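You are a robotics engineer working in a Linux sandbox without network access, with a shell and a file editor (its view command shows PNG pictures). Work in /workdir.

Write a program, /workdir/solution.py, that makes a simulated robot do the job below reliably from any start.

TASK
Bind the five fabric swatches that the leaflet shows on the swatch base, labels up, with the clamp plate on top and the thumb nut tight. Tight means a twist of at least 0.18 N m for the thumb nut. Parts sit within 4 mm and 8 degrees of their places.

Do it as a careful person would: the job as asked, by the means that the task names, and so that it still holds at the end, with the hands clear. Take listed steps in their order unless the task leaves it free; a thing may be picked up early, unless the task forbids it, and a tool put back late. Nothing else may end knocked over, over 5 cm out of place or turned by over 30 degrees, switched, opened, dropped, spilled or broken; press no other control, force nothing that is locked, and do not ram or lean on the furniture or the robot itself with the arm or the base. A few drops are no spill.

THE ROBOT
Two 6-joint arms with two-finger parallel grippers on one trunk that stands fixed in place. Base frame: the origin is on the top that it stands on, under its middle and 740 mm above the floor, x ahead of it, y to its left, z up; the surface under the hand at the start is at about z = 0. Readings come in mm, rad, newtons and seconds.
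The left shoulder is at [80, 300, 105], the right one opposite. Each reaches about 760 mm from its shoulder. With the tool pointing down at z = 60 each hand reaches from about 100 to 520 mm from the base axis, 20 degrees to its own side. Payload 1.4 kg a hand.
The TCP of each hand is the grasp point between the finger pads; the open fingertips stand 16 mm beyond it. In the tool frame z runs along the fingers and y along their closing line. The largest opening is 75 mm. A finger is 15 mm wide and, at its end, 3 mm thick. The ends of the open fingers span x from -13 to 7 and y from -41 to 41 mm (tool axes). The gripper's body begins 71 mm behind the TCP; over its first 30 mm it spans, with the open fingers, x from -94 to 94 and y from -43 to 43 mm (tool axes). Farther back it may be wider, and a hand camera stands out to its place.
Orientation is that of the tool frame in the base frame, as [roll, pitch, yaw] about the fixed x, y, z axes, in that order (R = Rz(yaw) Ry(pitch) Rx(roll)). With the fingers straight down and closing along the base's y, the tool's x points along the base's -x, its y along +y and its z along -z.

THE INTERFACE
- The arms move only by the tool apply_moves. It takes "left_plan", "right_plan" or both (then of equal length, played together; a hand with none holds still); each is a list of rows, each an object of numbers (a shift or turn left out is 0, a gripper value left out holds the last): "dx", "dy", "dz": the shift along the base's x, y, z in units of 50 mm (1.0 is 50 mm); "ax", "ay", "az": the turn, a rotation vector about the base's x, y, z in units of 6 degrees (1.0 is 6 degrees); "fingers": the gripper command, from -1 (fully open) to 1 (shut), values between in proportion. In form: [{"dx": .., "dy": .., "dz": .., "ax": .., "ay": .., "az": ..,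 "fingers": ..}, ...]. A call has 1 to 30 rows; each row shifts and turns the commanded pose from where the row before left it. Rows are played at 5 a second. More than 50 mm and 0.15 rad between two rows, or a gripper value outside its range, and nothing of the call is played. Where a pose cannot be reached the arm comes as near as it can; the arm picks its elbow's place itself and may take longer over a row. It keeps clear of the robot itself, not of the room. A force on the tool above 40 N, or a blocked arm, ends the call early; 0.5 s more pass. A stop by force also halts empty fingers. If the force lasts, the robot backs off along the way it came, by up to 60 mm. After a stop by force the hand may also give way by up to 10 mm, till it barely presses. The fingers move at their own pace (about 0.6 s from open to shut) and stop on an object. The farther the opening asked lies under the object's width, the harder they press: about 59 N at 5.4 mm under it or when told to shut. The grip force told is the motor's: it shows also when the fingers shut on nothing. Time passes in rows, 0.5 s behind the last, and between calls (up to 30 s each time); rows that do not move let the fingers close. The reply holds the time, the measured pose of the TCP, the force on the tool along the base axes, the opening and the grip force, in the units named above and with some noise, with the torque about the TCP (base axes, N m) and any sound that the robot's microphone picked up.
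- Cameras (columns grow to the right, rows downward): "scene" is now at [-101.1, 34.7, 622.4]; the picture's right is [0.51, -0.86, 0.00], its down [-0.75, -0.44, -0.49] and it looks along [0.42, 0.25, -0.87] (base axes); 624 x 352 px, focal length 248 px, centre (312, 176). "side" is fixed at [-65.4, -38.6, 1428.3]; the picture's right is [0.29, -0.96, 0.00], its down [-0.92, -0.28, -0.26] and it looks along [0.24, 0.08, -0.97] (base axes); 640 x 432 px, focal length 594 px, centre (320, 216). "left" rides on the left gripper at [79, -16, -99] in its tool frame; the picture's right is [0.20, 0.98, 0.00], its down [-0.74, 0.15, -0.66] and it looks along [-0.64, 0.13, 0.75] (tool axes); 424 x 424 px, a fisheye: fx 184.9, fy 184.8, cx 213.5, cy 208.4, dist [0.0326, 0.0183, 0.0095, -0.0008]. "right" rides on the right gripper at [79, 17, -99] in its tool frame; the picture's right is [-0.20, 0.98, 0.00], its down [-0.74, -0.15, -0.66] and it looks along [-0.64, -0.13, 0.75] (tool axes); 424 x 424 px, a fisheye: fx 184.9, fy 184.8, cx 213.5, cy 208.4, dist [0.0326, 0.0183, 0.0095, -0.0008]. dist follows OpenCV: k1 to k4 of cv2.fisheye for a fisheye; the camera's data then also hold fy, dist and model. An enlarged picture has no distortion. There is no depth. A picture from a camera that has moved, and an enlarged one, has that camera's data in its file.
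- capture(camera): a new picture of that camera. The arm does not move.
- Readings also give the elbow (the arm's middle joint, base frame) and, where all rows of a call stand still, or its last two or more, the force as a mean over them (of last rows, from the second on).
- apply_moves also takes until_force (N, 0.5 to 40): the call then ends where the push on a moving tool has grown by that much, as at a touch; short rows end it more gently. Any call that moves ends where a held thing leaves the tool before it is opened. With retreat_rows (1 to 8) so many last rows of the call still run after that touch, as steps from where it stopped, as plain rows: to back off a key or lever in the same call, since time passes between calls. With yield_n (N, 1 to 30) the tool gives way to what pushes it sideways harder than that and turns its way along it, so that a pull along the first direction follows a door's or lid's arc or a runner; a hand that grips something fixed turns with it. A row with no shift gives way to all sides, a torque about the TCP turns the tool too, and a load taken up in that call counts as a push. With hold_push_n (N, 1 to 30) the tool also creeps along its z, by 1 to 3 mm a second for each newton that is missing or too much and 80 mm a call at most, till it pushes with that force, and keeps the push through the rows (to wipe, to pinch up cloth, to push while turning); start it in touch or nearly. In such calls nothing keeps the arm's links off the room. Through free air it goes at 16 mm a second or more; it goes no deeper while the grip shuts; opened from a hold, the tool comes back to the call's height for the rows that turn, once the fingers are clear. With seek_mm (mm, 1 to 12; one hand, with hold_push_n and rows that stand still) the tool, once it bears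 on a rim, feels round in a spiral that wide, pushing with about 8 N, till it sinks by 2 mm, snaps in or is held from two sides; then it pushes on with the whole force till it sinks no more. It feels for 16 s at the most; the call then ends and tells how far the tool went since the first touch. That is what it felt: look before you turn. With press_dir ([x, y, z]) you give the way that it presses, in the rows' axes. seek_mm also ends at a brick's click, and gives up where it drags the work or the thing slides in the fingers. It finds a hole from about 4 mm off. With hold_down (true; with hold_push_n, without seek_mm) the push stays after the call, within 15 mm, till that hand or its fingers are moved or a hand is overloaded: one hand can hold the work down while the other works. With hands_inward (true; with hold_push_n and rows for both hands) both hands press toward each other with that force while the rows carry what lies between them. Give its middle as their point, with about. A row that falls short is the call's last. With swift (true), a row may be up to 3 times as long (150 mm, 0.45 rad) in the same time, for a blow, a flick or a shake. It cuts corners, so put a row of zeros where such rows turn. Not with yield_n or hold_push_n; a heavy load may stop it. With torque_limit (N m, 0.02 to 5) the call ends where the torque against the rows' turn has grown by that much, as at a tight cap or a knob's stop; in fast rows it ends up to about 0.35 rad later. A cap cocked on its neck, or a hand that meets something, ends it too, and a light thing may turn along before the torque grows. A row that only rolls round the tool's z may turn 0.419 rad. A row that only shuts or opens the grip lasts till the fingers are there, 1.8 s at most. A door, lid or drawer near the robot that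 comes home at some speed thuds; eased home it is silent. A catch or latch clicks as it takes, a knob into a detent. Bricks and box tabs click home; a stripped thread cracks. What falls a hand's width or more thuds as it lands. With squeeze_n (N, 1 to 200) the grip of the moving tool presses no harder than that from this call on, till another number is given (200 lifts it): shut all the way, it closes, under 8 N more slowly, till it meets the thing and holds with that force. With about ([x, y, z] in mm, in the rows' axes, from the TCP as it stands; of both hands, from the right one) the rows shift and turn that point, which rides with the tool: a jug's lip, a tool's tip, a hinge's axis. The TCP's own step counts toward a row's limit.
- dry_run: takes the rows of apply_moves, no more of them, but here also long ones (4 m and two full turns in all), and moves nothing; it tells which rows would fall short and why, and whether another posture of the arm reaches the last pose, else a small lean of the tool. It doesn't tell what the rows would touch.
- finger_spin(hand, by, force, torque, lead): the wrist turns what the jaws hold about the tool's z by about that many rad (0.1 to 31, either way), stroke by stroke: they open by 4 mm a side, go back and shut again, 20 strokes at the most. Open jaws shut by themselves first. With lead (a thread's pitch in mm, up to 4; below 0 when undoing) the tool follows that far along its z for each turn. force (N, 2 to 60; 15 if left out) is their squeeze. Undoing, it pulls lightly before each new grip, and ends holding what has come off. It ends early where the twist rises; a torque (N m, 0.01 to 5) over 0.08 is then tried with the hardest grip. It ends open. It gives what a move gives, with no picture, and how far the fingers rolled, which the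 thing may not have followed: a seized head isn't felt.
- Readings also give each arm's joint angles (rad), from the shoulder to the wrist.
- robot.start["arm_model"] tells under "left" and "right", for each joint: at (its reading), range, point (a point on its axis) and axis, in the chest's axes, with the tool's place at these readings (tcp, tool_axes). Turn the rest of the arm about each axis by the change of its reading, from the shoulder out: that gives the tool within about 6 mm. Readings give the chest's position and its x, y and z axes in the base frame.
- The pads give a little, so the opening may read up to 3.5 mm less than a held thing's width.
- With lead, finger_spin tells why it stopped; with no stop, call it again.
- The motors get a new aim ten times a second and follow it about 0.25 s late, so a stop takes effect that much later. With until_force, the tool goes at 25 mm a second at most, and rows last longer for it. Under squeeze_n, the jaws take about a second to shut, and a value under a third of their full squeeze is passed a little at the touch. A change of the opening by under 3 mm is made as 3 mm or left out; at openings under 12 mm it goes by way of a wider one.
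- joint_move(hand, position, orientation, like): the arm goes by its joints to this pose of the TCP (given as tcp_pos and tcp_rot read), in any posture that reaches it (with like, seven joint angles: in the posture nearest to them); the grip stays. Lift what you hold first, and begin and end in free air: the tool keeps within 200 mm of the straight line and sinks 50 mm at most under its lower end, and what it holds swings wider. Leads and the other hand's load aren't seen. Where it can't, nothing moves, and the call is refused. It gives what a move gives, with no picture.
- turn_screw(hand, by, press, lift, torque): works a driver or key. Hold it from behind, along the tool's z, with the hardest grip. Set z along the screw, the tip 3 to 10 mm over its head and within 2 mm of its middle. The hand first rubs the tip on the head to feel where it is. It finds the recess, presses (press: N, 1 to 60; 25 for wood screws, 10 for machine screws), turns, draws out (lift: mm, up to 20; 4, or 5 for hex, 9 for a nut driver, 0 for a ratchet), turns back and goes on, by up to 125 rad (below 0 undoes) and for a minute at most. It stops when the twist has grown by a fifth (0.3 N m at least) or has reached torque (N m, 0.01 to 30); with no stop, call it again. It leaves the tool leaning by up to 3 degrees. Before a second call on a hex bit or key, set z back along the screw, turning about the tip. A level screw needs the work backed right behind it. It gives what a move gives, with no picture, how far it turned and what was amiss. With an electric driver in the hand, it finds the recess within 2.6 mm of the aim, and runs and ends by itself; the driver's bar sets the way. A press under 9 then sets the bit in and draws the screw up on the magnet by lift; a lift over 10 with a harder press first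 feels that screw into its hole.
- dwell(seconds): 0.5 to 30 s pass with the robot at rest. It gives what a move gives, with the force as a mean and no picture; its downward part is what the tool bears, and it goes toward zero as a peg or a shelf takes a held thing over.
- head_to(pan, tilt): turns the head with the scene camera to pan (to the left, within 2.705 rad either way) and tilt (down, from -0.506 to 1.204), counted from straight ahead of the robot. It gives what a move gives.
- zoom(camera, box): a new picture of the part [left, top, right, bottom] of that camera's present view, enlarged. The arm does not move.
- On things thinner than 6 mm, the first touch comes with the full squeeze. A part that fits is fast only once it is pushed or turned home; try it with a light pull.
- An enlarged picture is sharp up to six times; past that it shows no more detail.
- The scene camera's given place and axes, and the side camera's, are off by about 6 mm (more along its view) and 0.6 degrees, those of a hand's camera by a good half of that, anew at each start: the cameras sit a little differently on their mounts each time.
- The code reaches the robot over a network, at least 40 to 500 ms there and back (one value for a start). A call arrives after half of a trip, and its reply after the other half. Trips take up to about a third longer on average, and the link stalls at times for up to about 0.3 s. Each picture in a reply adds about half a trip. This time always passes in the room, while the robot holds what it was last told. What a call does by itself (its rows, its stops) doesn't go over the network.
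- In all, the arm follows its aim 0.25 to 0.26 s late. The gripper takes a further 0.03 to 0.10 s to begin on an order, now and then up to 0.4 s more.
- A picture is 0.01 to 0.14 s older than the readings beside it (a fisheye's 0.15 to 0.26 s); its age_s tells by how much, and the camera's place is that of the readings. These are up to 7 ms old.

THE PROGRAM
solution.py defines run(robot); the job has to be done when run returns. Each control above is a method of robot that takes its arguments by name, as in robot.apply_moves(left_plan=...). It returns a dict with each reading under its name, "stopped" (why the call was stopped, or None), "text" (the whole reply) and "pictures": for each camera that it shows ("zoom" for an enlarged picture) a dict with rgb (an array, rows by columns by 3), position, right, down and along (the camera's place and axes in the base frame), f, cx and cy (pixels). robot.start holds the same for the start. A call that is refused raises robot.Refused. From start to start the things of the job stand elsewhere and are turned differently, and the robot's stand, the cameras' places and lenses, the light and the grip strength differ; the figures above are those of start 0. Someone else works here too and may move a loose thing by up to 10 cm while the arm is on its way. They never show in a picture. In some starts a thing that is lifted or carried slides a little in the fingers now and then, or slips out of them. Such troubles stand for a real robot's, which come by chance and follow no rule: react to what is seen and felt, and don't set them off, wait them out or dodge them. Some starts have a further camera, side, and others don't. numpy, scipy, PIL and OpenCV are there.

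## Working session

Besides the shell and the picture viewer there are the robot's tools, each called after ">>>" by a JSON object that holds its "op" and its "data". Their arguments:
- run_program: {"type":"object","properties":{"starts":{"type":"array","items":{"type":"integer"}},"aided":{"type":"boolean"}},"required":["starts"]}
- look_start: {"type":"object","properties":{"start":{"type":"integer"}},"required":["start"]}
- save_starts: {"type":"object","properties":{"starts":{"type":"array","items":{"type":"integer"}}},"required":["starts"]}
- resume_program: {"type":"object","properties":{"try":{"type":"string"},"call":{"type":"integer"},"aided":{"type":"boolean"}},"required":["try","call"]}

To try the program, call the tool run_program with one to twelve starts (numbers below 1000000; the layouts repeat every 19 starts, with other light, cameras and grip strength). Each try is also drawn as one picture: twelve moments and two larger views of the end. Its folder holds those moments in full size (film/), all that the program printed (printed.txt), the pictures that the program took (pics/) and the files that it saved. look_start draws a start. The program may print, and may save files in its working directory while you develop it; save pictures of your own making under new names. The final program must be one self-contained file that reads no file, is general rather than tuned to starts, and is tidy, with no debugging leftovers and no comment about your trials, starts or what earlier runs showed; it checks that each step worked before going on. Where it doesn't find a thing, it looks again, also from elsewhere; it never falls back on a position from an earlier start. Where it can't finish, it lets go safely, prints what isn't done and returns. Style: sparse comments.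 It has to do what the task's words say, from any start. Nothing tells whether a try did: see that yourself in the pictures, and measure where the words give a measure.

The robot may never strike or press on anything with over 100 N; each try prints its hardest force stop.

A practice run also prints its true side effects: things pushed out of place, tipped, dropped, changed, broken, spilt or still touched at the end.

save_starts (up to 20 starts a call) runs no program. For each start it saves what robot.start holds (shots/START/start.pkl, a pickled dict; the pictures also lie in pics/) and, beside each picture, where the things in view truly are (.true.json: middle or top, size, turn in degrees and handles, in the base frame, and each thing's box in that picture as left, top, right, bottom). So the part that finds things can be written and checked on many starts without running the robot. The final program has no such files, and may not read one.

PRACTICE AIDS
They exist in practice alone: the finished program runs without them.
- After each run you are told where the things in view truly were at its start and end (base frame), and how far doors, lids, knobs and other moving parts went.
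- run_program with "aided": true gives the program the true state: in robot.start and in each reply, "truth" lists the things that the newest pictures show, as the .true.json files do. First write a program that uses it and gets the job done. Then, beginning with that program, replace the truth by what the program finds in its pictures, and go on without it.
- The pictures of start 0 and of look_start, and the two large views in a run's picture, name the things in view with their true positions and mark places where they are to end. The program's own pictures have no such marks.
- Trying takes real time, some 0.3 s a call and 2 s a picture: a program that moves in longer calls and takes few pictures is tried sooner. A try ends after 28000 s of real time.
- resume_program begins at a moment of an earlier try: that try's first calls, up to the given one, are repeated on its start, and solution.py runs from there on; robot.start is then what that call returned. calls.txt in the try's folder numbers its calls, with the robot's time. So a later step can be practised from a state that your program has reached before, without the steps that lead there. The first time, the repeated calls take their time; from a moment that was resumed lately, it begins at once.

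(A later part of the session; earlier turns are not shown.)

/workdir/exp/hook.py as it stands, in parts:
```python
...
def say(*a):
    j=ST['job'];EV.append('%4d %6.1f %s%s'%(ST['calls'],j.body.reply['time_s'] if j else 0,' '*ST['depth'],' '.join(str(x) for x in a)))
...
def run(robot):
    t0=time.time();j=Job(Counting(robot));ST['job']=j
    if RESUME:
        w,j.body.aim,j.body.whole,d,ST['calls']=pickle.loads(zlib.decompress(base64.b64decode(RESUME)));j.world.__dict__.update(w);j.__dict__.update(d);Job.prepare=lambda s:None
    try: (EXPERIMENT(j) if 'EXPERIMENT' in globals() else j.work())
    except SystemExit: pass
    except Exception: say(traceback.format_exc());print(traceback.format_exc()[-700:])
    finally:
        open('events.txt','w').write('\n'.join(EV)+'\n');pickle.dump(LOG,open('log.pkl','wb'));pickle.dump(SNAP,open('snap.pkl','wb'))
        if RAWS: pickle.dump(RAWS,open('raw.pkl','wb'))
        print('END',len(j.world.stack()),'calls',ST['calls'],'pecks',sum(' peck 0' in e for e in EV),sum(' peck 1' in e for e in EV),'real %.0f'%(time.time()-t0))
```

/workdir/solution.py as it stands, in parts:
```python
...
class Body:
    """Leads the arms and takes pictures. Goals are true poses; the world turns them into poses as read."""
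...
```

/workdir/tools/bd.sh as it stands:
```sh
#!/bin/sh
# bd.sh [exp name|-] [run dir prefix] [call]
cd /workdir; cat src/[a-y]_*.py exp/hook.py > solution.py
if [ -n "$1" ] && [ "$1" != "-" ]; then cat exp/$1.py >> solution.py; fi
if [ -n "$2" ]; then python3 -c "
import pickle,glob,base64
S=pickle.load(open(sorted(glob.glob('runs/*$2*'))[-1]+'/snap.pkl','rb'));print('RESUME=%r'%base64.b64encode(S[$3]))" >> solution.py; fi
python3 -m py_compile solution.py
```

>>> {"op": "run_program", "data": {"starts": [52,53,55,59,47,57,63,64,65,66,67,68]}}

```text
start 52: the program ran to its end; ended at 7 s after 5 calls; force stops 0; side effects: none; picture: runs/033_start52/film.png
truly, at the start (base frame, mm): swatch base middle [353.0, 94.0, 44.0], turned -88.0 degrees; blue swatch middle [570.0, -245.0, 5.0], turned -15.0 degrees; green swatch middle [242.0, 232.0, 5.0], turned -82.0 degrees; orange swatch middle [281.0, 344.0, 5.0], turned -111.0 degrees; brown swatch middle [408.0, -21.0, 5.0], turned -87.0 degrees; cream swatch middle [444.0, 344.0, 5.0], turned -64.0 degrees; clamp plate middle [329.0, -245.0, 5.0], turned -177.0 degrees; thumb nut middle [254.0, -359.0, 7.0], turned -29.0 degrees; pink catalogue middle [404.0, -455.0, 9.0], turned -93.0 degrees; purple swatch middle [354.0, -120.0, 5.0], turned 90.0 degrees; grey swatch middle [354.0, 500.0, 5.0], turned 90.0 degrees; leaflet middle [641.0, 176.0, 133.0], turned -87.0 degrees; brown catalogue middle [414.0, 655.0, 9.0], turned -86.0 degrees
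truly, at the end (base frame, mm): swatch base middle [353.0, 94.0, 44.0], turned -88.0 degrees; blue swatch middle [570.0, -245.0, 5.0], turned -15.0 degrees; green swatch middle [242.0, 232.0, 5.0], turned -82.0 degrees; orange swatch middle [281.0, 344.0, 5.0], turned -111.0 degrees; brown swatch middle [408.0, -21.0, 5.0], turned -87.0 degrees; cream swatch middle [444.0, 344.0, 5.0], turned -64.0 degrees; clamp plate middle [329.0, -245.0, 5.0], turned -177.0 degrees; thumb nut middle [254.0, -359.0, 7.0], turned -29.0 degrees; grey swatch middle [354.0, 500.0, 5.0], turned 90.0 degrees; pink catalogue middle [404.0, -455.0, 9.0], turned -93.0 degrees; brown catalogue middle [414.0, 655.0, 9.0], turned -86.0 degrees
, in snapshot
    def snapshot(j): return pickle.dumps(({k:v for k,v in j.world.__dict__.items()},j.body.aim,{c:{k:(v if k!='rgb' else np.zeros(v.shape,np.uint8)) for k,v in p.items()} for c,p in j.body.whole.items()},{k:v for k,v in j.__dict__.items() if k not in('world','body','planner')},ST['calls']))
                            ~~~~~~~~~~~~^^^^^^^^^^^^^^^^^^^^^^^^^^^^^^^^^^^^^^^^^^^^^^^^^^^^^^^^^^^^^^^^^^^^^^^^^^^^^^^^^^^^^^^^^^^^^^^^^^^^^^^^^^^^^^^^^^^^^^^^^^^^^^^^^^^^^^^^^^^^^^^^^^^^^^^^^^^^^^^^^^^^^^^^^^^^^^^^^^^^^^^^^^^^^^^^^^^^^^^^^^^^^^^^^^^^^^^^^^^^^^^^^^^^^^^^^^^^^^^^^^^^^^^^^^^
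_pickle.PicklingError: Can't pickle <class '<run_path>.Failed'>: import of module '<run_path>' failed

END 0 calls 5 pecks 0 0 real 8

start 53: the program ran to its end; ended at 5 s after 5 calls; force stops 0; side effects: none; picture: runs/033_start53/film.png
truly, at the start (base frame, mm): swatch base middle [353.0, 191.0, 44.0], turned -81.0 degrees; blue swatch middle [390.0, -181.0, 5.0], turned -86.0 degrees; green swatch middle [334.0, 326.0, 5.0], turned -82.0 degrees; orange swatch middle [504.0, 483.0, 5.0], turned 87.0 degrees; brown swatch middle [213.0, 32.0, 5.0], turned -114.0 degrees; cream swatch middle [194.0, 470.0, 5.0], turned -100.0 degrees; clamp plate middle [555.0, -185.0, 5.0], turned 102.0 degrees; thumb nut middle [93.0, -21.0, 7.0], turned 175.0 degrees; pink catalogue middle [354.0, -405.0, 9.0], turned -93.0 degrees; leaflet middle [605.0, 189.0, 133.0], turned -90.0 degrees; purple swatch middle [304.0, -70.0, 5.0], turned 90.0 degrees; grey swatch middle [304.0, 550.0, 5.0], turned 90.0 degrees; brown catalogue middle [364.0, 705.0, 9.0], turned -86.0 degrees
truly, at the end (base frame, mm): swatch base middle [353.0, 191.0, 44.0], turned -81.0 degrees; blue swatch middle [390.0, -181.0, 5.0], turned -86.0 degrees; green swatch middle [334.0, 326.0, 5.0], turned -82.0 degrees; orange swatch middle [504.0, 483.0, 5.0], turned 87.0 degrees; brown swatch middle [213.0, 32.0, 5.0], turned -114.0 degrees; cream swatch middle [194.0, 470.0, 5.0], turned -100.0 degrees; clamp plate middle [555.0, -185.0, 5.0], turned 102.0 degrees; thumb nut middle [93.0, -21.0, 7.0], turned 175.0 degrees; grey swatch middle [304.0, 550.0, 5.0], turned 90.0 degrees; pink catalogue middle [354.0, -405.0, 9.0], turned -93.0 degrees; brown catalogue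 middle [364.0, 705.0, 9.0], turned -86.0 degrees
, in snapshot
    def snapshot(j): return pickle.dumps(({k:v for k,v in j.world.__dict__.items()},j.body.aim,{c:{k:(v if k!='rgb' else np.zeros(v.shape,np.uint8)) for k,v in p.items()} for c,p in j.body.whole.items()},{k:v for k,v in j.__dict__.items() if k not in('world','body','planner')},ST['calls']))
                            ~~~~~~~~~~~~^^^^^^^^^^^^^^^^^^^^^^^^^^^^^^^^^^^^^^^^^^^^^^^^^^^^^^^^^^^^^^^^^^^^^^^^^^^^^^^^^^^^^^^^^^^^^^^^^^^^^^^^^^^^^^^^^^^^^^^^^^^^^^^^^^^^^^^^^^^^^^^^^^^^^^^^^^^^^^^^^^^^^^^^^^^^^^^^^^^^^^^^^^^^^^^^^^^^^^^^^^^^^^^^^^^^^^^^^^^^^^^^^^^^^^^^^^^^^^^^^^^^^^^^^^^
_pickle.PicklingError: Can't pickle <class '<run_path>.Failed'>: import of module '<run_path>' failed

END 0 calls 5 pecks 0 0 real 7

start 55: the program ran to its end; ended at 6 s after 5 calls; force stops 0; side effects: none; picture: runs/033_start55/film.png
truly, at the start (base frame, mm): swatch base middle [401.0, -23.0, 44.0], turned 97.0 degrees; blue swatch middle [309.0, -298.0, 5.0], turned 92.0 degrees; green swatch middle [140.0, 60.0, 5.0], turned 171.0 degrees; orange swatch middle [268.0, 286.0, 5.0], turned -80.0 degrees; brown swatch middle [489.0, -247.0, 5.0], turned -170.0 degrees; cream swatch middle [368.0, 154.0, 5.0], turned 89.0 degrees; clamp plate middle [458.0, -405.0, 5.0], turned 123.0 degrees; thumb nut middle [181.0, -438.0, 7.0], turned -138.0 degrees; purple swatch middle [354.0, -220.0, 5.0], turned 90.0 degrees; grey swatch middle [354.0, 400.0, 5.0], turned 90.0 degrees; brown catalogue middle [414.0, 555.0, 9.0], turned -86.0 degrees; pink catalogue middle [404.0, -555.0, 9.0], turned -93.0 degrees; leaflet middle [666.0, 7.0, 133.0], turned -92.0 degrees
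truly, at the end (base frame, mm): swatch base middle [401.0, -23.0, 44.0], turned 97.0 degrees; blue swatch middle [309.0, -298.0, 5.0], turned 92.0 degrees; green swatch middle [140.0, 60.0, 5.0], turned 171.0 degrees; orange swatch middle [268.0, 286.0, 5.0], turned -80.0 degrees; brown swatch middle [489.0, -247.0, 5.0], turned -170.0 degrees; cream swatch middle [368.0, 154.0, 5.0], turned 89.0 degrees; clamp plate middle [458.0, -405.0, 5.0], turned 123.0 degrees; thumb nut middle [181.0, -438.0, 7.0], turned -138.0 degrees; grey swatch middle [354.0, 400.0, 5.0], turned 90.0 degrees; brown catalogue middle [414.0, 555.0, 9.0], turned -86.0 degrees; pink catalogue middle [404.0, -555.0, 9.0], turned -93.0 degrees; purple swatch middle [354.0, -220.0, 5.0], turned 90.0 degrees
, in snapshot
    def snapshot(j): return pickle.dumps(({k:v for k,v in j.world.__dict__.items()},j.body.aim,{c:{k:(v if k!='rgb' else np.zeros(v.shape,np.uint8)) for k,v in p.items()} for c,p in j.body.whole.items()},{k:v for k,v in j.__dict__.items() if k not in('world','body','planner')},ST['calls']))
                            ~~~~~~~~~~~~^^^^^^^^^^^^^^^^^^^^^^^^^^^^^^^^^^^^^^^^^^^^^^^^^^^^^^^^^^^^^^^^^^^^^^^^^^^^^^^^^^^^^^^^^^^^^^^^^^^^^^^^^^^^^^^^^^^^^^^^^^^^^^^^^^^^^^^^^^^^^^^^^^^^^^^^^^^^^^^^^^^^^^^^^^^^^^^^^^^^^^^^^^^^^^^^^^^^^^^^^^^^^^^^^^^^^^^^^^^^^^^^^^^^^^^^^^^^^^^^^^^^^^^^^^^
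_pickle.PicklingError: Can't pickle <class '<run_path>.Failed'>: import of module '<run_path>' failed

END 0 calls 5 pecks 0 0 real 7

start 59: the program ran to its end; ended at 7 s after 5 calls; force stops 0; side effects: none; picture: runs/033_start59/film.png
truly, at the start (base frame, mm): swatch base middle [360.0, 34.0, 44.0], turned -93.0 degrees; blue swatch middle [389.0, -299.0, 5.0], turned -93.0 degrees; green swatch middle [275.0, 149.0, 5.0], turned -91.0 degrees; orange swatch middle [405.0, 357.0, 5.0], turned -95.0 degrees; brown swatch middle [363.0, -74.0, 5.0], turned -83.0 degrees; cream swatch middle [279.0, 253.0, 5.0], turned -86.0 degrees; clamp plate middle [104.0, -116.0, 5.0], turned 144.0 degrees; thumb nut middle [166.0, -332.0, 7.0], turned -179.0 degrees; purple swatch middle [354.0, -170.0, 5.0], turned 90.0 degrees; grey swatch middle [354.0, 450.0, 5.0], turned 90.0 degrees; pink catalogue middle [404.0, -505.0, 9.0], turned -93.0 degrees; brown catalogue middle [414.0, 605.0, 9.0], turned -86.0 degrees; leaflet middle [634.0, -22.0, 133.0], turned -81.0 degrees
truly, at the end (base frame, mm): swatch base middle [360.0, 34.0, 44.0], turned -93.0 degrees; blue swatch middle [389.0, -299.0, 5.0], turned -93.0 degrees; green swatch middle [275.0, 149.0, 5.0], turned -91.0 degrees; orange swatch middle [405.0, 357.0, 5.0], turned -95.0 degrees; brown swatch middle [363.0, -74.0, 5.0], turned -83.0 degrees; cream swatch middle [279.0, 253.0, 5.0], turned -86.0 degrees; clamp plate middle [104.0, -116.0, 5.0], turned 144.0 degrees; thumb nut middle [166.0, -332.0, 7.0], turned -179.0 degrees; grey swatch middle [354.0, 450.0, 5.0], turned 90.0 degrees; pink catalogue middle [404.0, -505.0, 9.0], turned -93.0 degrees; brown catalogue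 middle [414.0, 605.0, 9.0], turned -86.0 degrees
, in snapshot
    def snapshot(j): return pickle.dumps(({k:v for k,v in j.world.__dict__.items()},j.body.aim,{c:{k:(v if k!='rgb' else np.zeros(v.shape,np.uint8)) for k,v in p.items()} for c,p in j.body.whole.items()},{k:v for k,v in j.__dict__.items() if k not in('world','body','planner')},ST['calls']))
                            ~~~~~~~~~~~~^^^^^^^^^^^^^^^^^^^^^^^^^^^^^^^^^^^^^^^^^^^^^^^^^^^^^^^^^^^^^^^^^^^^^^^^^^^^^^^^^^^^^^^^^^^^^^^^^^^^^^^^^^^^^^^^^^^^^^^^^^^^^^^^^^^^^^^^^^^^^^^^^^^^^^^^^^^^^^^^^^^^^^^^^^^^^^^^^^^^^^^^^^^^^^^^^^^^^^^^^^^^^^^^^^^^^^^^^^^^^^^^^^^^^^^^^^^^^^^^^^^^^^^^^^^
_pickle.PicklingError: Can't pickle <class '<run_path>.Failed'>: import of module '<run_path>' failed

END 0 calls 5 pecks 0 0 real 8

start 47: the program ran to its end; ended at 5 s after 5 calls; force stops 0; side effects: none; picture: runs/033_start47/film.png
truly, at the start (base frame, mm): swatch base middle [343.0, -131.0, 44.0], turned -90.0 degrees; blue swatch middle [350.0, -417.0, 5.0], turned -91.0 degrees; green swatch middle [178.0, 39.0, 5.0], turned 9.0 degrees; orange swatch middle [343.0, 217.0, 5.0], turned -87.0 degrees; brown swatch middle [421.0, -240.0, 5.0], turned -90.0 degrees; cream swatch middle [374.0, 70.0, 5.0], turned -15.0 degrees; clamp plate middle [612.0, -404.0, 5.0], turned 50.0 degrees; thumb nut middle [121.0, -372.0, 7.0], turned -153.0 degrees; grey swatch middle [354.0, 300.0, 5.0], turned 90.0 degrees; purple swatch middle [354.0, -320.0, 5.0], turned 90.0 degrees; brown catalogue middle [414.0, 455.0, 9.0], turned -86.0 degrees; leaflet middle [632.0, -27.0, 133.0], turned -97.0 degrees; pink catalogue middle [404.0, -655.0, 9.0], turned -93.0 degrees
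truly, at the end (base frame, mm): swatch base middle [343.0, -131.0, 44.0], turned -90.0 degrees; blue swatch middle [350.0, -417.0, 5.0], turned -91.0 degrees; green swatch middle [178.0, 39.0, 5.0], turned 9.0 degrees; orange swatch middle [343.0, 217.0, 5.0], turned -87.0 degrees; brown swatch middle [421.0, -240.0, 5.0], turned -90.0 degrees; cream swatch middle [374.0, 70.0, 5.0], turned -15.0 degrees; clamp plate middle [612.0, -404.0, 5.0], turned 50.0 degrees; thumb nut middle [121.0, -372.0, 7.0], turned -153.0 degrees; brown catalogue middle [414.0, 455.0, 9.0], turned -86.0 degrees; grey swatch middle [354.0, 300.0, 5.0], turned 90.0 degrees; pink catalogue middle [404.0, -655.0, 9.0], turned -93.0 degrees; purple swatch middle [354.0, -320.0, 5.0], turned 90.0 degrees
, in snapshot
    def snapshot(j): return pickle.dumps(({k:v for k,v in j.world.__dict__.items()},j.body.aim,{c:{k:(v if k!='rgb' else np.zeros(v.shape,np.uint8)) for k,v in p.items()} for c,p in j.body.whole.items()},{k:v for k,v in j.__dict__.items() if k not in('world','body','planner')},ST['calls']))
                            ~~~~~~~~~~~~^^^^^^^^^^^^^^^^^^^^^^^^^^^^^^^^^^^^^^^^^^^^^^^^^^^^^^^^^^^^^^^^^^^^^^^^^^^^^^^^^^^^^^^^^^^^^^^^^^^^^^^^^^^^^^^^^^^^^^^^^^^^^^^^^^^^^^^^^^^^^^^^^^^^^^^^^^^^^^^^^^^^^^^^^^^^^^^^^^^^^^^^^^^^^^^^^^^^^^^^^^^^^^^^^^^^^^^^^^^^^^^^^^^^^^^^^^^^^^^^^^^^^^^^^^^
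_pickle.PicklingError: Can't pickle <class '<run_path>.Failed'>: import of module '<run_path>' failed

END 0 calls 5 pecks 0 0 real 7

start 57: the program ran to its end; ended at 6 s after 5 calls; force stops 0; side effects: none; picture: runs/033_start57/film.png
truly, at the start (base frame, mm): swatch base middle [400.0, 224.0, 44.0], turned -89.0 degrees; blue swatch middle [400.0, -116.0, 5.0], turned -95.0 degrees; green swatch middle [366.0, 333.0, 5.0], turned 92.0 degrees; orange swatch middle [348.0, 511.0, 5.0], turned -89.0 degrees; brown swatch middle [304.0, 94.0, 5.0], turned 64.0 degrees; cream swatch middle [372.0, 436.0, 5.0], turned 86.0 degrees; clamp plate middle [200.0, -188.0, 5.0], turned -13.0 degrees; thumb nut middle [90.0, 135.0, 7.0], turned 74.0 degrees; pink catalogue middle [404.0, -355.0, 9.0], turned -93.0 degrees; leaflet middle [650.0, 277.0, 133.0], turned -90.0 degrees; purple swatch middle [354.0, -20.0, 5.0], turned 90.0 degrees; grey swatch middle [354.0, 600.0, 5.0], turned 90.0 degrees
truly, at the end (base frame, mm): swatch base middle [341.0, 248.0, 44.0], turned -89.0 degrees; blue swatch middle [400.0, -116.0, 5.0], turned -95.0 degrees; green swatch middle [366.0, 333.0, 5.0], turned 92.0 degrees; orange swatch middle [348.0, 511.0, 5.0], turned -89.0 degrees; brown swatch middle [304.0, 94.0, 5.0], turned 64.0 degrees; cream swatch middle [372.0, 436.0, 5.0], turned 86.0 degrees; clamp plate middle [200.0, -188.0, 5.0], turned -13.0 degrees; thumb nut middle [90.0, 135.0, 7.0], turned 74.0 degrees; grey swatch middle [354.0, 600.0, 5.0], turned 90.0 degrees; pink catalogue middle [404.0, -355.0, 9.0], turned -93.0 degrees; brown catalogue middle [414.0, 755.0, 9.0], turned -86.0 degrees
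, in snapshot
    def snapshot(j): return pickle.dumps(({k:v for k,v in j.world.__dict__.items()},j.body.aim,{c:{k:(v if k!='rgb' else np.zeros(v.shape,np.uint8)) for k,v in p.items()} for c,p in j.body.whole.items()},{k:v for k,v in j.__dict__.items() if k not in('world','body','planner')},ST['calls']))
                            ~~~~~~~~~~~~^^^^^^^^^^^^^^^^^^^^^^^^^^^^^^^^^^^^^^^^^^^^^^^^^^^^^^^^^^^^^^^^^^^^^^^^^^^^^^^^^^^^^^^^^^^^^^^^^^^^^^^^^^^^^^^^^^^^^^^^^^^^^^^^^^^^^^^^^^^^^^^^^^^^^^^^^^^^^^^^^^^^^^^^^^^^^^^^^^^^^^^^^^^^^^^^^^^^^^^^^^^^^^^^^^^^^^^^^^^^^^^^^^^^^^^^^^^^^^^^^^^^^^^^^^^
_pickle.PicklingError: Can't pickle <class '<run_path>.Failed'>: import of module '<run_path>' failed

END 0 calls 5 pecks 0 0 real 7

start 63: the program ran to its end; ended at 6 s after 5 calls; force stops 0; side effects: none; picture: runs/033_start63/film.png
truly, at the start (base frame, mm): swatch base middle [319.0, 173.0, 44.0], turned -87.0 degrees; blue swatch middle [481.0, -251.0, 5.0], turned -92.0 degrees; green swatch middle [385.0, 286.0, 5.0], turned -98.0 degrees; orange swatch middle [245.0, 473.0, 5.0], turned -91.0 degrees; brown swatch middle [255.0, 15.0, 5.0], turned 95.0 degrees; cream swatch middle [425.0, 396.0, 5.0], turned -97.0 degrees; clamp plate middle [447.0, -43.0, 5.0], turned -54.0 degrees; thumb nut middle [420.0, -125.0, 7.0], turned 9.0 degrees; pink catalogue middle [354.0, -405.0, 9.0], turned -93.0 degrees; leaflet middle [613.0, 146.0, 133.0], turned -89.0 degrees; purple swatch middle [304.0, -70.0, 5.0], turned 90.0 degrees; grey swatch middle [304.0, 550.0, 5.0], turned 90.0 degrees; brown catalogue middle [364.0, 705.0, 9.0], turned -86.0 degrees
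truly, at the end (base frame, mm): swatch base middle [319.0, 173.0, 44.0], turned -87.0 degrees; blue swatch middle [481.0, -251.0, 5.0], turned -92.0 degrees; green swatch middle [385.0, 286.0, 5.0], turned -98.0 degrees; orange swatch middle [245.0, 473.0, 5.0], turned -91.0 degrees; brown swatch middle [255.0, 15.0, 5.0], turned 95.0 degrees; cream swatch middle [425.0, 396.0, 5.0], turned -97.0 degrees; clamp plate middle [447.0, -43.0, 5.0], turned -54.0 degrees; thumb nut middle [420.0, -125.0, 7.0], turned 9.0 degrees; grey swatch middle [304.0, 550.0, 5.0], turned 90.0 degrees; pink catalogue middle [354.0, -405.0, 9.0], turned -93.0 degrees; brown catalogue middle [364.0, 705.0, 9.0], turned -86.0 degrees
, in snapshot
    def snapshot(j): return pickle.dumps(({k:v for k,v in j.world.__dict__.items()},j.body.aim,{c:{k:(v if k!='rgb' else np.zeros(v.shape,np.uint8)) for k,v in p.items()} for c,p in j.body.whole.items()},{k:v for k,v in j.__dict__.items() if k not in('world','body','planner')},ST['calls']))
                            ~~~~~~~~~~~~^^^^^^^^^^^^^^^^^^^^^^^^^^^^^^^^^^^^^^^^^^^^^^^^^^^^^^^^^^^^^^^^^^^^^^^^^^^^^^^^^^^^^^^^^^^^^^^^^^^^^^^^^^^^^^^^^^^^^^^^^^^^^^^^^^^^^^^^^^^^^^^^^^^^^^^^^^^^^^^^^^^^^^^^^^^^^^^^^^^^^^^^^^^^^^^^^^^^^^^^^^^^^^^^^^^^^^^^^^^^^^^^^^^^^^^^^^^^^^^^^^^^^^^^^^^
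_pickle.PicklingError: Can't pickle <class '<run_path>.Failed'>: import of module '<run_path>' failed

END 0 calls 5 pecks 0 0 real 8

start 64: the program ran to its end; ended at 7 s after 5 calls; force stops 0; side effects: none; picture: runs/033_start64/film.png
truly, at the start (base frame, mm): swatch base middle [368.0, 3.0, 44.0], turned -91.0 degrees; blue swatch middle [481.0, -178.0, 5.0], turned 179.0 degrees; green swatch middle [174.0, 176.0, 5.0], turned -158.0 degrees; orange swatch middle [354.0, 321.0, 5.0], turned -91.0 degrees; brown swatch middle [304.0, -120.0, 5.0], turned -99.0 degrees; cream swatch middle [425.0, 178.0, 5.0], turned -87.0 degrees; clamp plate middle [525.0, -383.0, 5.0], turned 57.0 degrees; thumb nut middle [361.0, -282.0, 7.0], turned -98.0 degrees; purple swatch middle [354.0, -220.0, 5.0], turned 90.0 degrees; grey swatch middle [354.0, 400.0, 5.0], turned 90.0 degrees; brown catalogue middle [414.0, 555.0, 9.0], turned -86.0 degrees; pink catalogue middle [404.0, -555.0, 9.0], turned -93.0 degrees; leaflet middle [649.0, 62.0, 133.0], turned -91.0 degrees
truly, at the end (base frame, mm): swatch base middle [368.0, 3.0, 44.0], turned -91.0 degrees; blue swatch middle [481.0, -178.0, 5.0], turned 179.0 degrees; green swatch middle [174.0, 176.0, 5.0], turned -158.0 degrees; orange swatch middle [354.0, 321.0, 5.0], turned -91.0 degrees; brown swatch middle [304.0, -120.0, 5.0], turned -99.0 degrees; cream swatch middle [425.0, 178.0, 5.0], turned -87.0 degrees; clamp plate middle [525.0, -383.0, 5.0], turned 57.0 degrees; thumb nut middle [361.0, -282.0, 7.0], turned -98.0 degrees; grey swatch middle [354.0, 400.0, 5.0], turned 90.0 degrees; pink catalogue middle [404.0, -555.0, 9.0], turned -93.0 degrees; brown catalogue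 middle [414.0, 555.0, 9.0], turned -86.0 degrees; purple swatch middle [354.0, -220.0, 5.0], turned 90.0 degrees
, in snapshot
    def snapshot(j): return pickle.dumps(({k:v for k,v in j.world.__dict__.items()},j.body.aim,{c:{k:(v if k!='rgb' else np.zeros(v.shape,np.uint8)) for k,v in p.items()} for c,p in j.body.whole.items()},{k:v for k,v in j.__dict__.items() if k not in('world','body','planner')},ST['calls']))
                            ~~~~~~~~~~~~^^^^^^^^^^^^^^^^^^^^^^^^^^^^^^^^^^^^^^^^^^^^^^^^^^^^^^^^^^^^^^^^^^^^^^^^^^^^^^^^^^^^^^^^^^^^^^^^^^^^^^^^^^^^^^^^^^^^^^^^^^^^^^^^^^^^^^^^^^^^^^^^^^^^^^^^^^^^^^^^^^^^^^^^^^^^^^^^^^^^^^^^^^^^^^^^^^^^^^^^^^^^^^^^^^^^^^^^^^^^^^^^^^^^^^^^^^^^^^^^^^^^^^^^^^^
_pickle.PicklingError: Can't pickle <class '<run_path>.Failed'>: import of module '<run_path>' failed

END 0 calls 5 pecks 0 0 real 9

start 65: the program ran to its end; ended at 5 s after 5 calls; force stops 0; side effects: none; picture: runs/033_start65/film.png
truly, at the start (base frame, mm): swatch base middle [359.0, 145.0, 44.0], turned -80.0 degrees; blue swatch middle [332.0, -166.0, 5.0], turned -94.0 degrees; green swatch middle [292.0, 272.0, 5.0], turned 94.0 degrees; orange swatch middle [255.0, 356.0, 5.0], turned -91.0 degrees; brown swatch middle [315.0, 6.0, 5.0], turned -91.0 degrees; cream swatch middle [413.0, 371.0, 5.0], turned 84.0 degrees; clamp plate middle [278.0, -265.0, 5.0], turned 138.0 degrees; thumb nut middle [108.0, -155.0, 7.0], turned -58.0 degrees; pink catalogue middle [354.0, -405.0, 9.0], turned -93.0 degrees; leaflet middle [616.0, 153.0, 133.0], turned -88.0 degrees; purple swatch middle [304.0, -70.0, 5.0], turned 90.0 degrees; grey swatch middle [304.0, 550.0, 5.0], turned 90.0 degrees; brown catalogue middle [364.0,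 705.0, 9.0], turned -86.0 degrees
truly, at the end (base frame, mm): swatch base middle [359.0, 145.0, 44.0], turned -80.0 degrees; blue swatch middle [332.0, -166.0, 5.0], turned -94.0 degrees; green swatch middle [292.0, 272.0, 5.0], turned 94.0 degrees; orange swatch middle [255.0, 356.0, 5.0], turned -91.0 degrees; brown swatch middle [315.0, 6.0, 5.0], turned -91.0 degrees; cream swatch middle [413.0, 371.0, 5.0], turned 84.0 degrees; clamp plate middle [278.0, -265.0, 5.0], turned 138.0 degrees; thumb nut middle [108.0, -155.0, 7.0], turned -58.0 degrees; grey swatch middle [304.0, 550.0, 5.0], turned 90.0 degrees; pink catalogue middle [354.0, -405.0, 9.0], turned -93.0 degrees; brown catalogue middle [364.0, 705.0, 9.0], turned -86.0 degrees
, in snapshot
    def snapshot(j): return pickle.dumps(({k:v for k,v in j.world.__dict__.items()},j.body.aim,{c:{k:(v if k!='rgb' else np.zeros(v.shape,np.uint8)) for k,v in p.items()} for c,p in j.body.whole.items()},{k:v for k,v in j.__dict__.items() if k not in('world','body','planner')},ST['calls']))
                            ~~~~~~~~~~~~^^^^^^^^^^^^^^^^^^^^^^^^^^^^^^^^^^^^^^^^^^^^^^^^^^^^^^^^^^^^^^^^^^^^^^^^^^^^^^^^^^^^^^^^^^^^^^^^^^^^^^^^^^^^^^^^^^^^^^^^^^^^^^^^^^^^^^^^^^^^^^^^^^^^^^^^^^^^^^^^^^^^^^^^^^^^^^^^^^^^^^^^^^^^^^^^^^^^^^^^^^^^^^^^^^^^^^^^^^^^^^^^^^^^^^^^^^^^^^^^^^^^^^^^^^^
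_pickle.PicklingError: Can't pickle <class '<run_path>.Failed'>: import of module '<run_path>' failed

END 0 calls 5 pecks 0 0 real 7

start 66: the program ran to its end; ended at 5 s after 5 calls; force stops 0; side effects: none; picture: runs/033_start66/film.png
truly, at the start (base frame, mm): swatch base middle [343.0, -131.0, 44.0], turned -90.0 degrees; blue swatch middle [350.0, -417.0, 5.0], turned -91.0 degrees; green swatch middle [178.0, 39.0, 5.0], turned 9.0 degrees; orange swatch middle [343.0, 217.0, 5.0], turned -87.0 degrees; brown swatch middle [421.0, -240.0, 5.0], turned -90.0 degrees; cream swatch middle [374.0, 70.0, 5.0], turned -15.0 degrees; clamp plate middle [612.0, -404.0, 5.0], turned 50.0 degrees; thumb nut middle [121.0, -372.0, 7.0], turned -153.0 degrees; grey swatch middle [354.0, 300.0, 5.0], turned 90.0 degrees; purple swatch middle [354.0, -320.0, 5.0], turned 90.0 degrees; brown catalogue middle [414.0, 455.0, 9.0], turned -86.0 degrees; leaflet middle [632.0, -27.0, 133.0], turned -97.0 degrees; pink catalogue middle [404.0, -655.0, 9.0], turned -93.0 degrees
truly, at the end (base frame, mm): swatch base middle [343.0, -131.0, 44.0], turned -90.0 degrees; blue swatch middle [350.0, -417.0, 5.0], turned -91.0 degrees; green swatch middle [178.0, 39.0, 5.0], turned 9.0 degrees; orange swatch middle [343.0, 217.0, 5.0], turned -87.0 degrees; brown swatch middle [421.0, -240.0, 5.0], turned -90.0 degrees; cream swatch middle [374.0, 70.0, 5.0], turned -15.0 degrees; clamp plate middle [612.0, -404.0, 5.0], turned 50.0 degrees; thumb nut middle [121.0, -372.0, 7.0], turned -153.0 degrees; brown catalogue middle [414.0, 455.0, 9.0], turned -86.0 degrees; grey swatch middle [354.0, 300.0, 5.0], turned 90.0 degrees; purple swatch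 middle [354.0, -320.0, 5.0], turned 90.0 degrees; pink catalogue middle [404.0, -655.0, 9.0], turned -93.0 degrees
, in snapshot
    def snapshot(j): return pickle.dumps(({k:v for k,v in j.world.__dict__.items()},j.body.aim,{c:{k:(v if k!='rgb' else np.zeros(v.shape,np.uint8)) for k,v in p.items()} for c,p in j.body.whole.items()},{k:v for k,v in j.__dict__.items() if k not in('world','body','planner')},ST['calls']))
                            ~~~~~~~~~~~~^^^^^^^^^^^^^^^^^^^^^^^^^^^^^^^^^^^^^^^^^^^^^^^^^^^^^^^^^^^^^^^^^^^^^^^^^^^^^^^^^^^^^^^^^^^^^^^^^^^^^^^^^^^^^^^^^^^^^^^^^^^^^^^^^^^^^^^^^^^^^^^^^^^^^^^^^^^^^^^^^^^^^^^^^^^^^^^^^^^^^^^^^^^^^^^^^^^^^^^^^^^^^^^^^^^^^^^^^^^^^^^^^^^^^^^^^^^^^^^^^^^^^^^^^^^
_pickle.PicklingError: Can't pickle <class '<run_path>.Failed'>: import of module '<run_path>' failed

END 0 calls 5 pecks 0 0 real 7

start 67: the program ran to its end; ended at 5 s after 5 calls; force stops 0; side effects: none; picture: runs/033_start67/film.png
truly, at the start (base frame, mm): swatch base middle [344.0, 130.0, 44.0], turned -87.0 degrees; blue swatch middle [360.0, -193.0, 5.0], turned -89.0 degrees; green swatch middle [354.0, 230.0, 5.0], turned 90.0 degrees; orange swatch middle [206.0, 337.0, 5.0], turned -108.0 degrees; brown swatch middle [408.0, -30.0, 5.0], turned -86.0 degrees; cream swatch middle [440.0, 332.0, 5.0], turned 70.0 degrees; clamp plate middle [349.0, -308.0, 5.0], turned -144.0 degrees; thumb nut middle [566.0, -271.0, 7.0], turned 126.0 degrees; pink catalogue middle [404.0, -455.0, 9.0], turned -93.0 degrees; purple swatch middle [354.0, -120.0, 5.0], turned 90.0 degrees; grey swatch middle [354.0, 500.0, 5.0], turned 90.0 degrees; leaflet middle [623.0, -7.0, 133.0], turned -86.0 degrees; brown catalogue middle [414.0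, 655.0, 9.0], turned -86.0 degrees
truly, at the end (base frame, mm): swatch base middle [344.0, 130.0, 44.0], turned -87.0 degrees; blue swatch middle [360.0, -193.0, 5.0], turned -89.0 degrees; green swatch middle [354.0, 230.0, 5.0], turned 90.0 degrees; orange swatch middle [206.0, 337.0, 5.0], turned -108.0 degrees; brown swatch middle [408.0, -30.0, 5.0], turned -86.0 degrees; cream swatch middle [440.0, 332.0, 5.0], turned 70.0 degrees; clamp plate middle [349.0, -308.0, 5.0], turned -144.0 degrees; thumb nut middle [566.0, -271.0, 7.0], turned 126.0 degrees; grey swatch middle [354.0, 500.0, 5.0], turned 90.0 degrees; pink catalogue middle [404.0, -455.0, 9.0], turned -93.0 degrees; brown catalogue middle [414.0, 655.0, 9.0], turned -86.0 degrees
, in snapshot
    def snapshot(j): return pickle.dumps(({k:v for k,v in j.world.__dict__.items()},j.body.aim,{c:{k:(v if k!='rgb' else np.zeros(v.shape,np.uint8)) for k,v in p.items()} for c,p in j.body.whole.items()},{k:v for k,v in j.__dict__.items() if k not in('world','body','planner')},ST['calls']))
                            ~~~~~~~~~~~~^^^^^^^^^^^^^^^^^^^^^^^^^^^^^^^^^^^^^^^^^^^^^^^^^^^^^^^^^^^^^^^^^^^^^^^^^^^^^^^^^^^^^^^^^^^^^^^^^^^^^^^^^^^^^^^^^^^^^^^^^^^^^^^^^^^^^^^^^^^^^^^^^^^^^^^^^^^^^^^^^^^^^^^^^^^^^^^^^^^^^^^^^^^^^^^^^^^^^^^^^^^^^^^^^^^^^^^^^^^^^^^^^^^^^^^^^^^^^^^^^^^^^^^^^^^
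_pickle.PicklingError: Can't pickle <class '<run_path>.Failed'>: import of module '<run_path>' failed

END 0 calls 5 pecks 0 0 real 7

start 68: the program ran to its end; ended at 5 s after 5 calls; force stops 0; side effects: none; picture: runs/033_start68/film.png
truly, at the start (base frame, mm): swatch base middle [370.0, 115.0, 44.0], turned -91.0 degrees; blue swatch middle [510.0, -254.0, 5.0], turned -63.0 degrees; green swatch middle [270.0, 222.0, 5.0], turned -82.0 degrees; orange swatch middle [353.0, 417.0, 5.0], turned -88.0 degrees; brown swatch middle [356.0, -20.0, 5.0], turned -99.0 degrees; cream swatch middle [410.0, 331.0, 5.0], turned -90.0 degrees; clamp plate middle [334.0, -308.0, 5.0], turned -32.0 degrees; thumb nut middle [232.0, -228.0, 7.0], turned -37.0 degrees; pink catalogue middle [404.0, -455.0, 9.0], turned -93.0 degrees; purple swatch middle [354.0, -120.0, 5.0], turned 90.0 degrees; grey swatch middle [354.0, 500.0, 5.0], turned 90.0 degrees; leaflet middle [634.0, 84.0, 133.0], turned -96.0 degrees; brown catalogue middle [414.0, 655.0, 9.0], turned -86.0 degrees
truly, at the end (base frame, mm): swatch base middle [370.0, 115.0, 44.0], turned -91.0 degrees; blue swatch middle [510.0, -254.0, 5.0], turned -63.0 degrees; green swatch middle [270.0, 222.0, 5.0], turned -82.0 degrees; orange swatch middle [353.0, 417.0, 5.0], turned -88.0 degrees; brown swatch middle [356.0, -20.0, 5.0], turned -99.0 degrees; cream swatch middle [410.0, 331.0, 5.0], turned -90.0 degrees; clamp plate middle [334.0, -308.0, 5.0], turned -32.0 degrees; thumb nut middle [232.0, -228.0, 7.0], turned -37.0 degrees; grey swatch middle [354.0, 500.0, 5.0], turned 90.0 degrees; pink catalogue middle [404.0, -455.0, 9.0], turned -93.0 degrees; brown catalogue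 middle [414.0, 655.0, 9.0], turned -86.0 degrees
, in snapshot
    def snapshot(j): return pickle.dumps(({k:v for k,v in j.world.__dict__.items()},j.body.aim,{c:{k:(v if k!='rgb' else np.zeros(v.shape,np.uint8)) for k,v in p.items()} for c,p in j.body.whole.items()},{k:v for k,v in j.__dict__.items() if k not in('world','body','planner')},ST['calls']))
                            ~~~~~~~~~~~~^^^^^^^^^^^^^^^^^^^^^^^^^^^^^^^^^^^^^^^^^^^^^^^^^^^^^^^^^^^^^^^^^^^^^^^^^^^^^^^^^^^^^^^^^^^^^^^^^^^^^^^^^^^^^^^^^^^^^^^^^^^^^^^^^^^^^^^^^^^^^^^^^^^^^^^^^^^^^^^^^^^^^^^^^^^^^^^^^^^^^^^^^^^^^^^^^^^^^^^^^^^^^^^^^^^^^^^^^^^^^^^^^^^^^^^^^^^^^^^^^^^^^^^^^^^
_pickle.PicklingError: Can't pickle <class '<run_path>.Failed'>: import of module '<run_path>' failed

END 0 calls 5 pecks 0 0 real 8
```

```bash
cd /workdir; sed -i "s/if k not in('world','body','planner')/if k not in('world','body','planner','troubles')/; s/print(traceback.format_exc()\[-700:\])/print(traceback.format_exc()[-200:])/" exp/hook.py
cat >> exp/hook.py <<'E'
_reaches=Body.reaches
def reaches(s,h,q):
    r=_reaches(s,h,q);ST['dry']=ST.get('dry',0)+1
    if EV and 'dry ' in EV[-1][:20]: EV[-1]+='+' if r else '-'
    else: say('dry','+' if r else '-')
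    return r
Body.reaches=reaches
_print=print;_seen={}
def print(*a):
    t=' '.join(map(str,a));_seen[t]=_seen.get(t,0)+1
    if _seen[t]<3: _print(t)
E
tools/bd.sh; python3 -m pyflakes solution.py 2>/dev/null | head
```

```text
(no output)
```

>>> {"op": "run_program", "data": {"starts": [52,53,55,59,47]}}

```text
start 52: the program ran to its end; ended at 1179 s after 775 calls; force stops 0; side effects: none; picture: runs/034_start52/film.png
truly, at the start (base frame, mm): swatch base middle [353.0, 94.0, 44.0], turned -88.0 degrees; blue swatch middle [570.0, -245.0, 5.0], turned -15.0 degrees; green swatch middle [242.0, 232.0, 5.0], turned -82.0 degrees; orange swatch middle [281.0, 344.0, 5.0], turned -111.0 degrees; brown swatch middle [408.0, -21.0, 5.0], turned -87.0 degrees; cream swatch middle [444.0, 344.0, 5.0], turned -64.0 degrees; clamp plate middle [329.0, -245.0, 5.0], turned -177.0 degrees; thumb nut middle [254.0, -359.0, 7.0], turned -29.0 degrees; pink catalogue middle [404.0, -455.0, 9.0], turned -93.0 degrees; purple swatch middle [354.0, -120.0, 5.0], turned 90.0 degrees; grey swatch middle [354.0, 500.0, 5.0], turned 90.0 degrees; leaflet middle [641.0, 176.0, 133.0], turned -87.0 degrees; brown catalogue middle [414.0, 655.0, 9.0], turned -86.0 degrees
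truly, at the end (base frame, mm): swatch base middle [308.0, 107.0, 44.0], turned -84.0 degrees; blue swatch middle [316.0, 108.0, 23.0], turned -85.0 degrees; green swatch middle [327.0, 109.0, 33.0], turned -84.0 degrees; orange swatch middle [341.0, 110.0, 43.0], turned -83.0 degrees; brown swatch middle [353.0, 112.0, 53.0], turned -84.0 degrees; cream swatch middle [365.0, 112.0, 63.0], turned -84.0 degrees; clamp plate middle [385.0, 114.0, 73.0], turned -84.0 degrees; thumb nut middle [400.0, 116.0, 85.0], turned 61.0 degrees; grey swatch middle [354.0, 500.0, 5.0], turned 90.0 degrees; pink catalogue middle [404.0, -455.0, 9.0], turned -93.0 degrees; brown catalogue middle [414.0, 655.0, 9.0], turned -86.0 degrees
Done: the swatches are bound and the nut is tight.
END 7 calls 775 pecks 16 10 real 1303

start 53: the program ran to its end; ended at 941 s after 742 calls; force stops 0; side effects: none; picture: runs/034_start53/film.png
truly, at the start (base frame, mm): swatch base middle [353.0, 191.0, 44.0], turned -81.0 degrees; blue swatch middle [390.0, -181.0, 5.0], turned -86.0 degrees; green swatch middle [334.0, 326.0, 5.0], turned -82.0 degrees; orange swatch middle [504.0, 483.0, 5.0], turned 87.0 degrees; brown swatch middle [213.0, 32.0, 5.0], turned -114.0 degrees; cream swatch middle [194.0, 470.0, 5.0], turned -100.0 degrees; clamp plate middle [555.0, -185.0, 5.0], turned 102.0 degrees; thumb nut middle [93.0, -21.0, 7.0], turned 175.0 degrees; pink catalogue middle [354.0, -405.0, 9.0], turned -93.0 degrees; leaflet middle [605.0, 189.0, 133.0], turned -90.0 degrees; purple swatch middle [304.0, -70.0, 5.0], turned 90.0 degrees; grey swatch middle [304.0, 550.0, 5.0], turned 90.0 degrees; brown catalogue middle [364.0, 705.0, 9.0], turned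 -86.0 degrees
truly, at the end (base frame, mm): swatch base middle [334.0, 191.0, 44.0], turned -80.0 degrees; blue swatch middle [341.0, 192.0, 23.0], turned -80.0 degrees; green swatch middle [354.0, 195.0, 33.0], turned -80.0 degrees; orange swatch middle [366.0, 197.0, 43.0], turned -81.0 degrees; brown swatch middle [377.0, 200.0, 53.0], turned -82.0 degrees; cream swatch middle [391.0, 202.0, 63.0], turned -80.0 degrees; clamp plate middle [410.0, 204.0, 73.0], turned -82.0 degrees; thumb nut middle [425.0, 207.0, 85.0], turned -49.0 degrees; grey swatch middle [304.0, 550.0, 5.0], turned 90.0 degrees; pink catalogue middle [354.0, -405.0, 9.0], turned -93.0 degrees; brown catalogue middle [364.0, 705.0, 9.0], turned -86.0 degrees
Done: the swatches are bound and the nut is tight.
END 7 calls 742 pecks 8 11 real 1227

start 55: the program ran to its end; ended at 851 s after 631 calls; force stops 0; side effects: none; picture: runs/034_start55/film.png
truly, at the start (base frame, mm): swatch base middle [401.0, -23.0, 44.0], turned 97.0 degrees; blue swatch middle [309.0, -298.0, 5.0], turned 92.0 degrees; green swatch middle [140.0, 60.0, 5.0], turned 171.0 degrees; orange swatch middle [268.0, 286.0, 5.0], turned -80.0 degrees; brown swatch middle [489.0, -247.0, 5.0], turned -170.0 degrees; cream swatch middle [368.0, 154.0, 5.0], turned 89.0 degrees; clamp plate middle [458.0, -405.0, 5.0], turned 123.0 degrees; thumb nut middle [181.0, -438.0, 7.0], turned -138.0 degrees; purple swatch middle [354.0, -220.0, 5.0], turned 90.0 degrees; grey swatch middle [354.0, 400.0, 5.0], turned 90.0 degrees; brown catalogue middle [414.0, 555.0, 9.0], turned -86.0 degrees; pink catalogue middle [404.0, -555.0, 9.0], turned -93.0 degrees; leaflet middle [666.0, 7.0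, 133.0], turned -92.0 degrees
truly, at the end (base frame, mm): swatch base middle [399.0, -23.0, 44.0], turned 97.0 degrees; blue swatch middle [392.0, -23.0, 23.0], turned 97.0 degrees; green swatch middle [380.0, -26.0, 33.0], turned 97.0 degrees; orange swatch middle [368.0, -26.0, 43.0], turned 97.0 degrees; brown swatch middle [355.0, -28.0, 53.0], turned 97.0 degrees; cream swatch middle [342.0, -30.0, 63.0], turned 97.0 degrees; clamp plate middle [322.0, -32.0, 73.0], turned 98.0 degrees; thumb nut middle [308.0, -34.0, 85.0], turned -179.0 degrees; grey swatch middle [354.0, 400.0, 5.0], turned 90.0 degrees; brown catalogue middle [414.0, 555.0, 9.0], turned -86.0 degrees; pink catalogue middle [404.0, -555.0, 9.0], turned -93.0 degrees; purple swatch middle [354.0, -220.0, 5.0], turned 90.0 degrees
Trying again: the cream part has been moved.
Trying again: stopped in row 17 (right hand): the held thing left the tool; the commanded pose is now the measured one.
Done: the swatches are bound and the nut is tight.
END 7 calls 631 pecks 10 3 real 1131

start 59: the program ran to its end; ended at 1079 s after 674 calls; force stops 0; side effects: none; picture: runs/034_start59/film.png
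truly, at the start (base frame, mm): swatch base middle [360.0, 34.0, 44.0], turned -93.0 degrees; blue swatch middle [389.0, -299.0, 5.0], turned -93.0 degrees; green swatch middle [275.0, 149.0, 5.0], turned -91.0 degrees; orange swatch middle [405.0, 357.0, 5.0], turned -95.0 degrees; brown swatch middle [363.0, -74.0, 5.0], turned -83.0 degrees; cream swatch middle [279.0, 253.0, 5.0], turned -86.0 degrees; clamp plate middle [104.0, -116.0, 5.0], turned 144.0 degrees; thumb nut middle [166.0, -332.0, 7.0], turned -179.0 degrees; purple swatch middle [354.0, -170.0, 5.0], turned 90.0 degrees; grey swatch middle [354.0, 450.0, 5.0], turned 90.0 degrees; pink catalogue middle [404.0, -505.0, 9.0], turned -93.0 degrees; brown catalogue middle [414.0, 605.0, 9.0], turned -86.0 degrees; leaflet middle [634.0, -22.0, 133.0], turned -81.0 degrees
truly, at the end (base frame, mm): swatch base middle [233.0, 47.0, 44.0], turned -94.0 degrees; blue swatch middle [241.0, 46.0, 23.0], turned -94.0 degrees; green swatch middle [252.0, 46.0, 33.0], turned -94.0 degrees; orange swatch middle [266.0, 45.0, 43.0], turned -94.0 degrees; brown swatch middle [278.0, 43.0, 53.0], turned -94.0 degrees; cream swatch middle [290.0, 43.0, 63.0], turned -94.0 degrees; clamp plate middle [310.0, 41.0, 73.0], turned -94.0 degrees; thumb nut middle [325.0, 41.0, 85.0], turned -178.0 degrees; grey swatch middle [354.0, 450.0, 5.0], turned 90.0 degrees; pink catalogue middle [404.0, -505.0, 9.0], turned -93.0 degrees; brown catalogue middle [414.0, 605.0, 9.0], turned -86.0 degrees
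Done: the swatches are bound and the nut is tight.
END 7 calls 674 pecks 10 10 real 1362

start 47: the program ran to its end; ended at 766 s after 733 calls; force stops 0; side effects: none; picture: runs/034_start47/film.png
truly, at the start (base frame, mm): swatch base middle [343.0, -131.0, 44.0], turned -90.0 degrees; blue swatch middle [350.0, -417.0, 5.0], turned -91.0 degrees; green swatch middle [178.0, 39.0, 5.0], turned 9.0 degrees; orange swatch middle [343.0, 217.0, 5.0], turned -87.0 degrees; brown swatch middle [421.0, -240.0, 5.0], turned -90.0 degrees; cream swatch middle [374.0, 70.0, 5.0], turned -15.0 degrees; clamp plate middle [612.0, -404.0, 5.0], turned 50.0 degrees; thumb nut middle [121.0, -372.0, 7.0], turned -153.0 degrees; grey swatch middle [354.0, 300.0, 5.0], turned 90.0 degrees; purple swatch middle [354.0, -320.0, 5.0], turned 90.0 degrees; brown catalogue middle [414.0, 455.0, 9.0], turned -86.0 degrees; leaflet middle [632.0, -27.0, 133.0], turned -97.0 degrees; pink catalogue middle [404.0, -655.0, 9.0], turned -93.0 degrees
truly, at the end (base frame, mm): swatch base middle [310.0, -131.0, 44.0], turned -90.0 degrees; blue swatch middle [318.0, -131.0, 23.0], turned -91.0 degrees; green swatch middle [329.0, -132.0, 33.0], turned -90.0 degrees; orange swatch middle [342.0, -132.0, 43.0], turned -90.0 degrees; brown swatch middle [355.0, -132.0, 53.0], turned -90.0 degrees; cream swatch middle [367.0, -131.0, 63.0], turned -90.0 degrees; clamp plate middle [388.0, -131.0, 73.0], turned 92.0 degrees; thumb nut middle [121.0, -372.0, 7.0], turned -153.0 degrees; brown catalogue middle [414.0, 455.0, 9.0], turned -86.0 degrees; grey swatch middle [354.0, 300.0, 5.0], turned 90.0 degrees; pink catalogue middle [404.0, -655.0, 9.0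], turned -93.0 degrees; purple swatch middle [354.0, -320.0, 5.0], turned 90.0 degrees
Trying again: the blue part is not where it was.
Trying again: there is no room round the nut part.
Trying again: no hand can take the nut part or find room for it.
Trying again: no hand can take the nut part or find room for it.
Not done: the nut part is not on the posts; the nut is not tight.
END 6 calls 733 pecks 7 11 real 837
```

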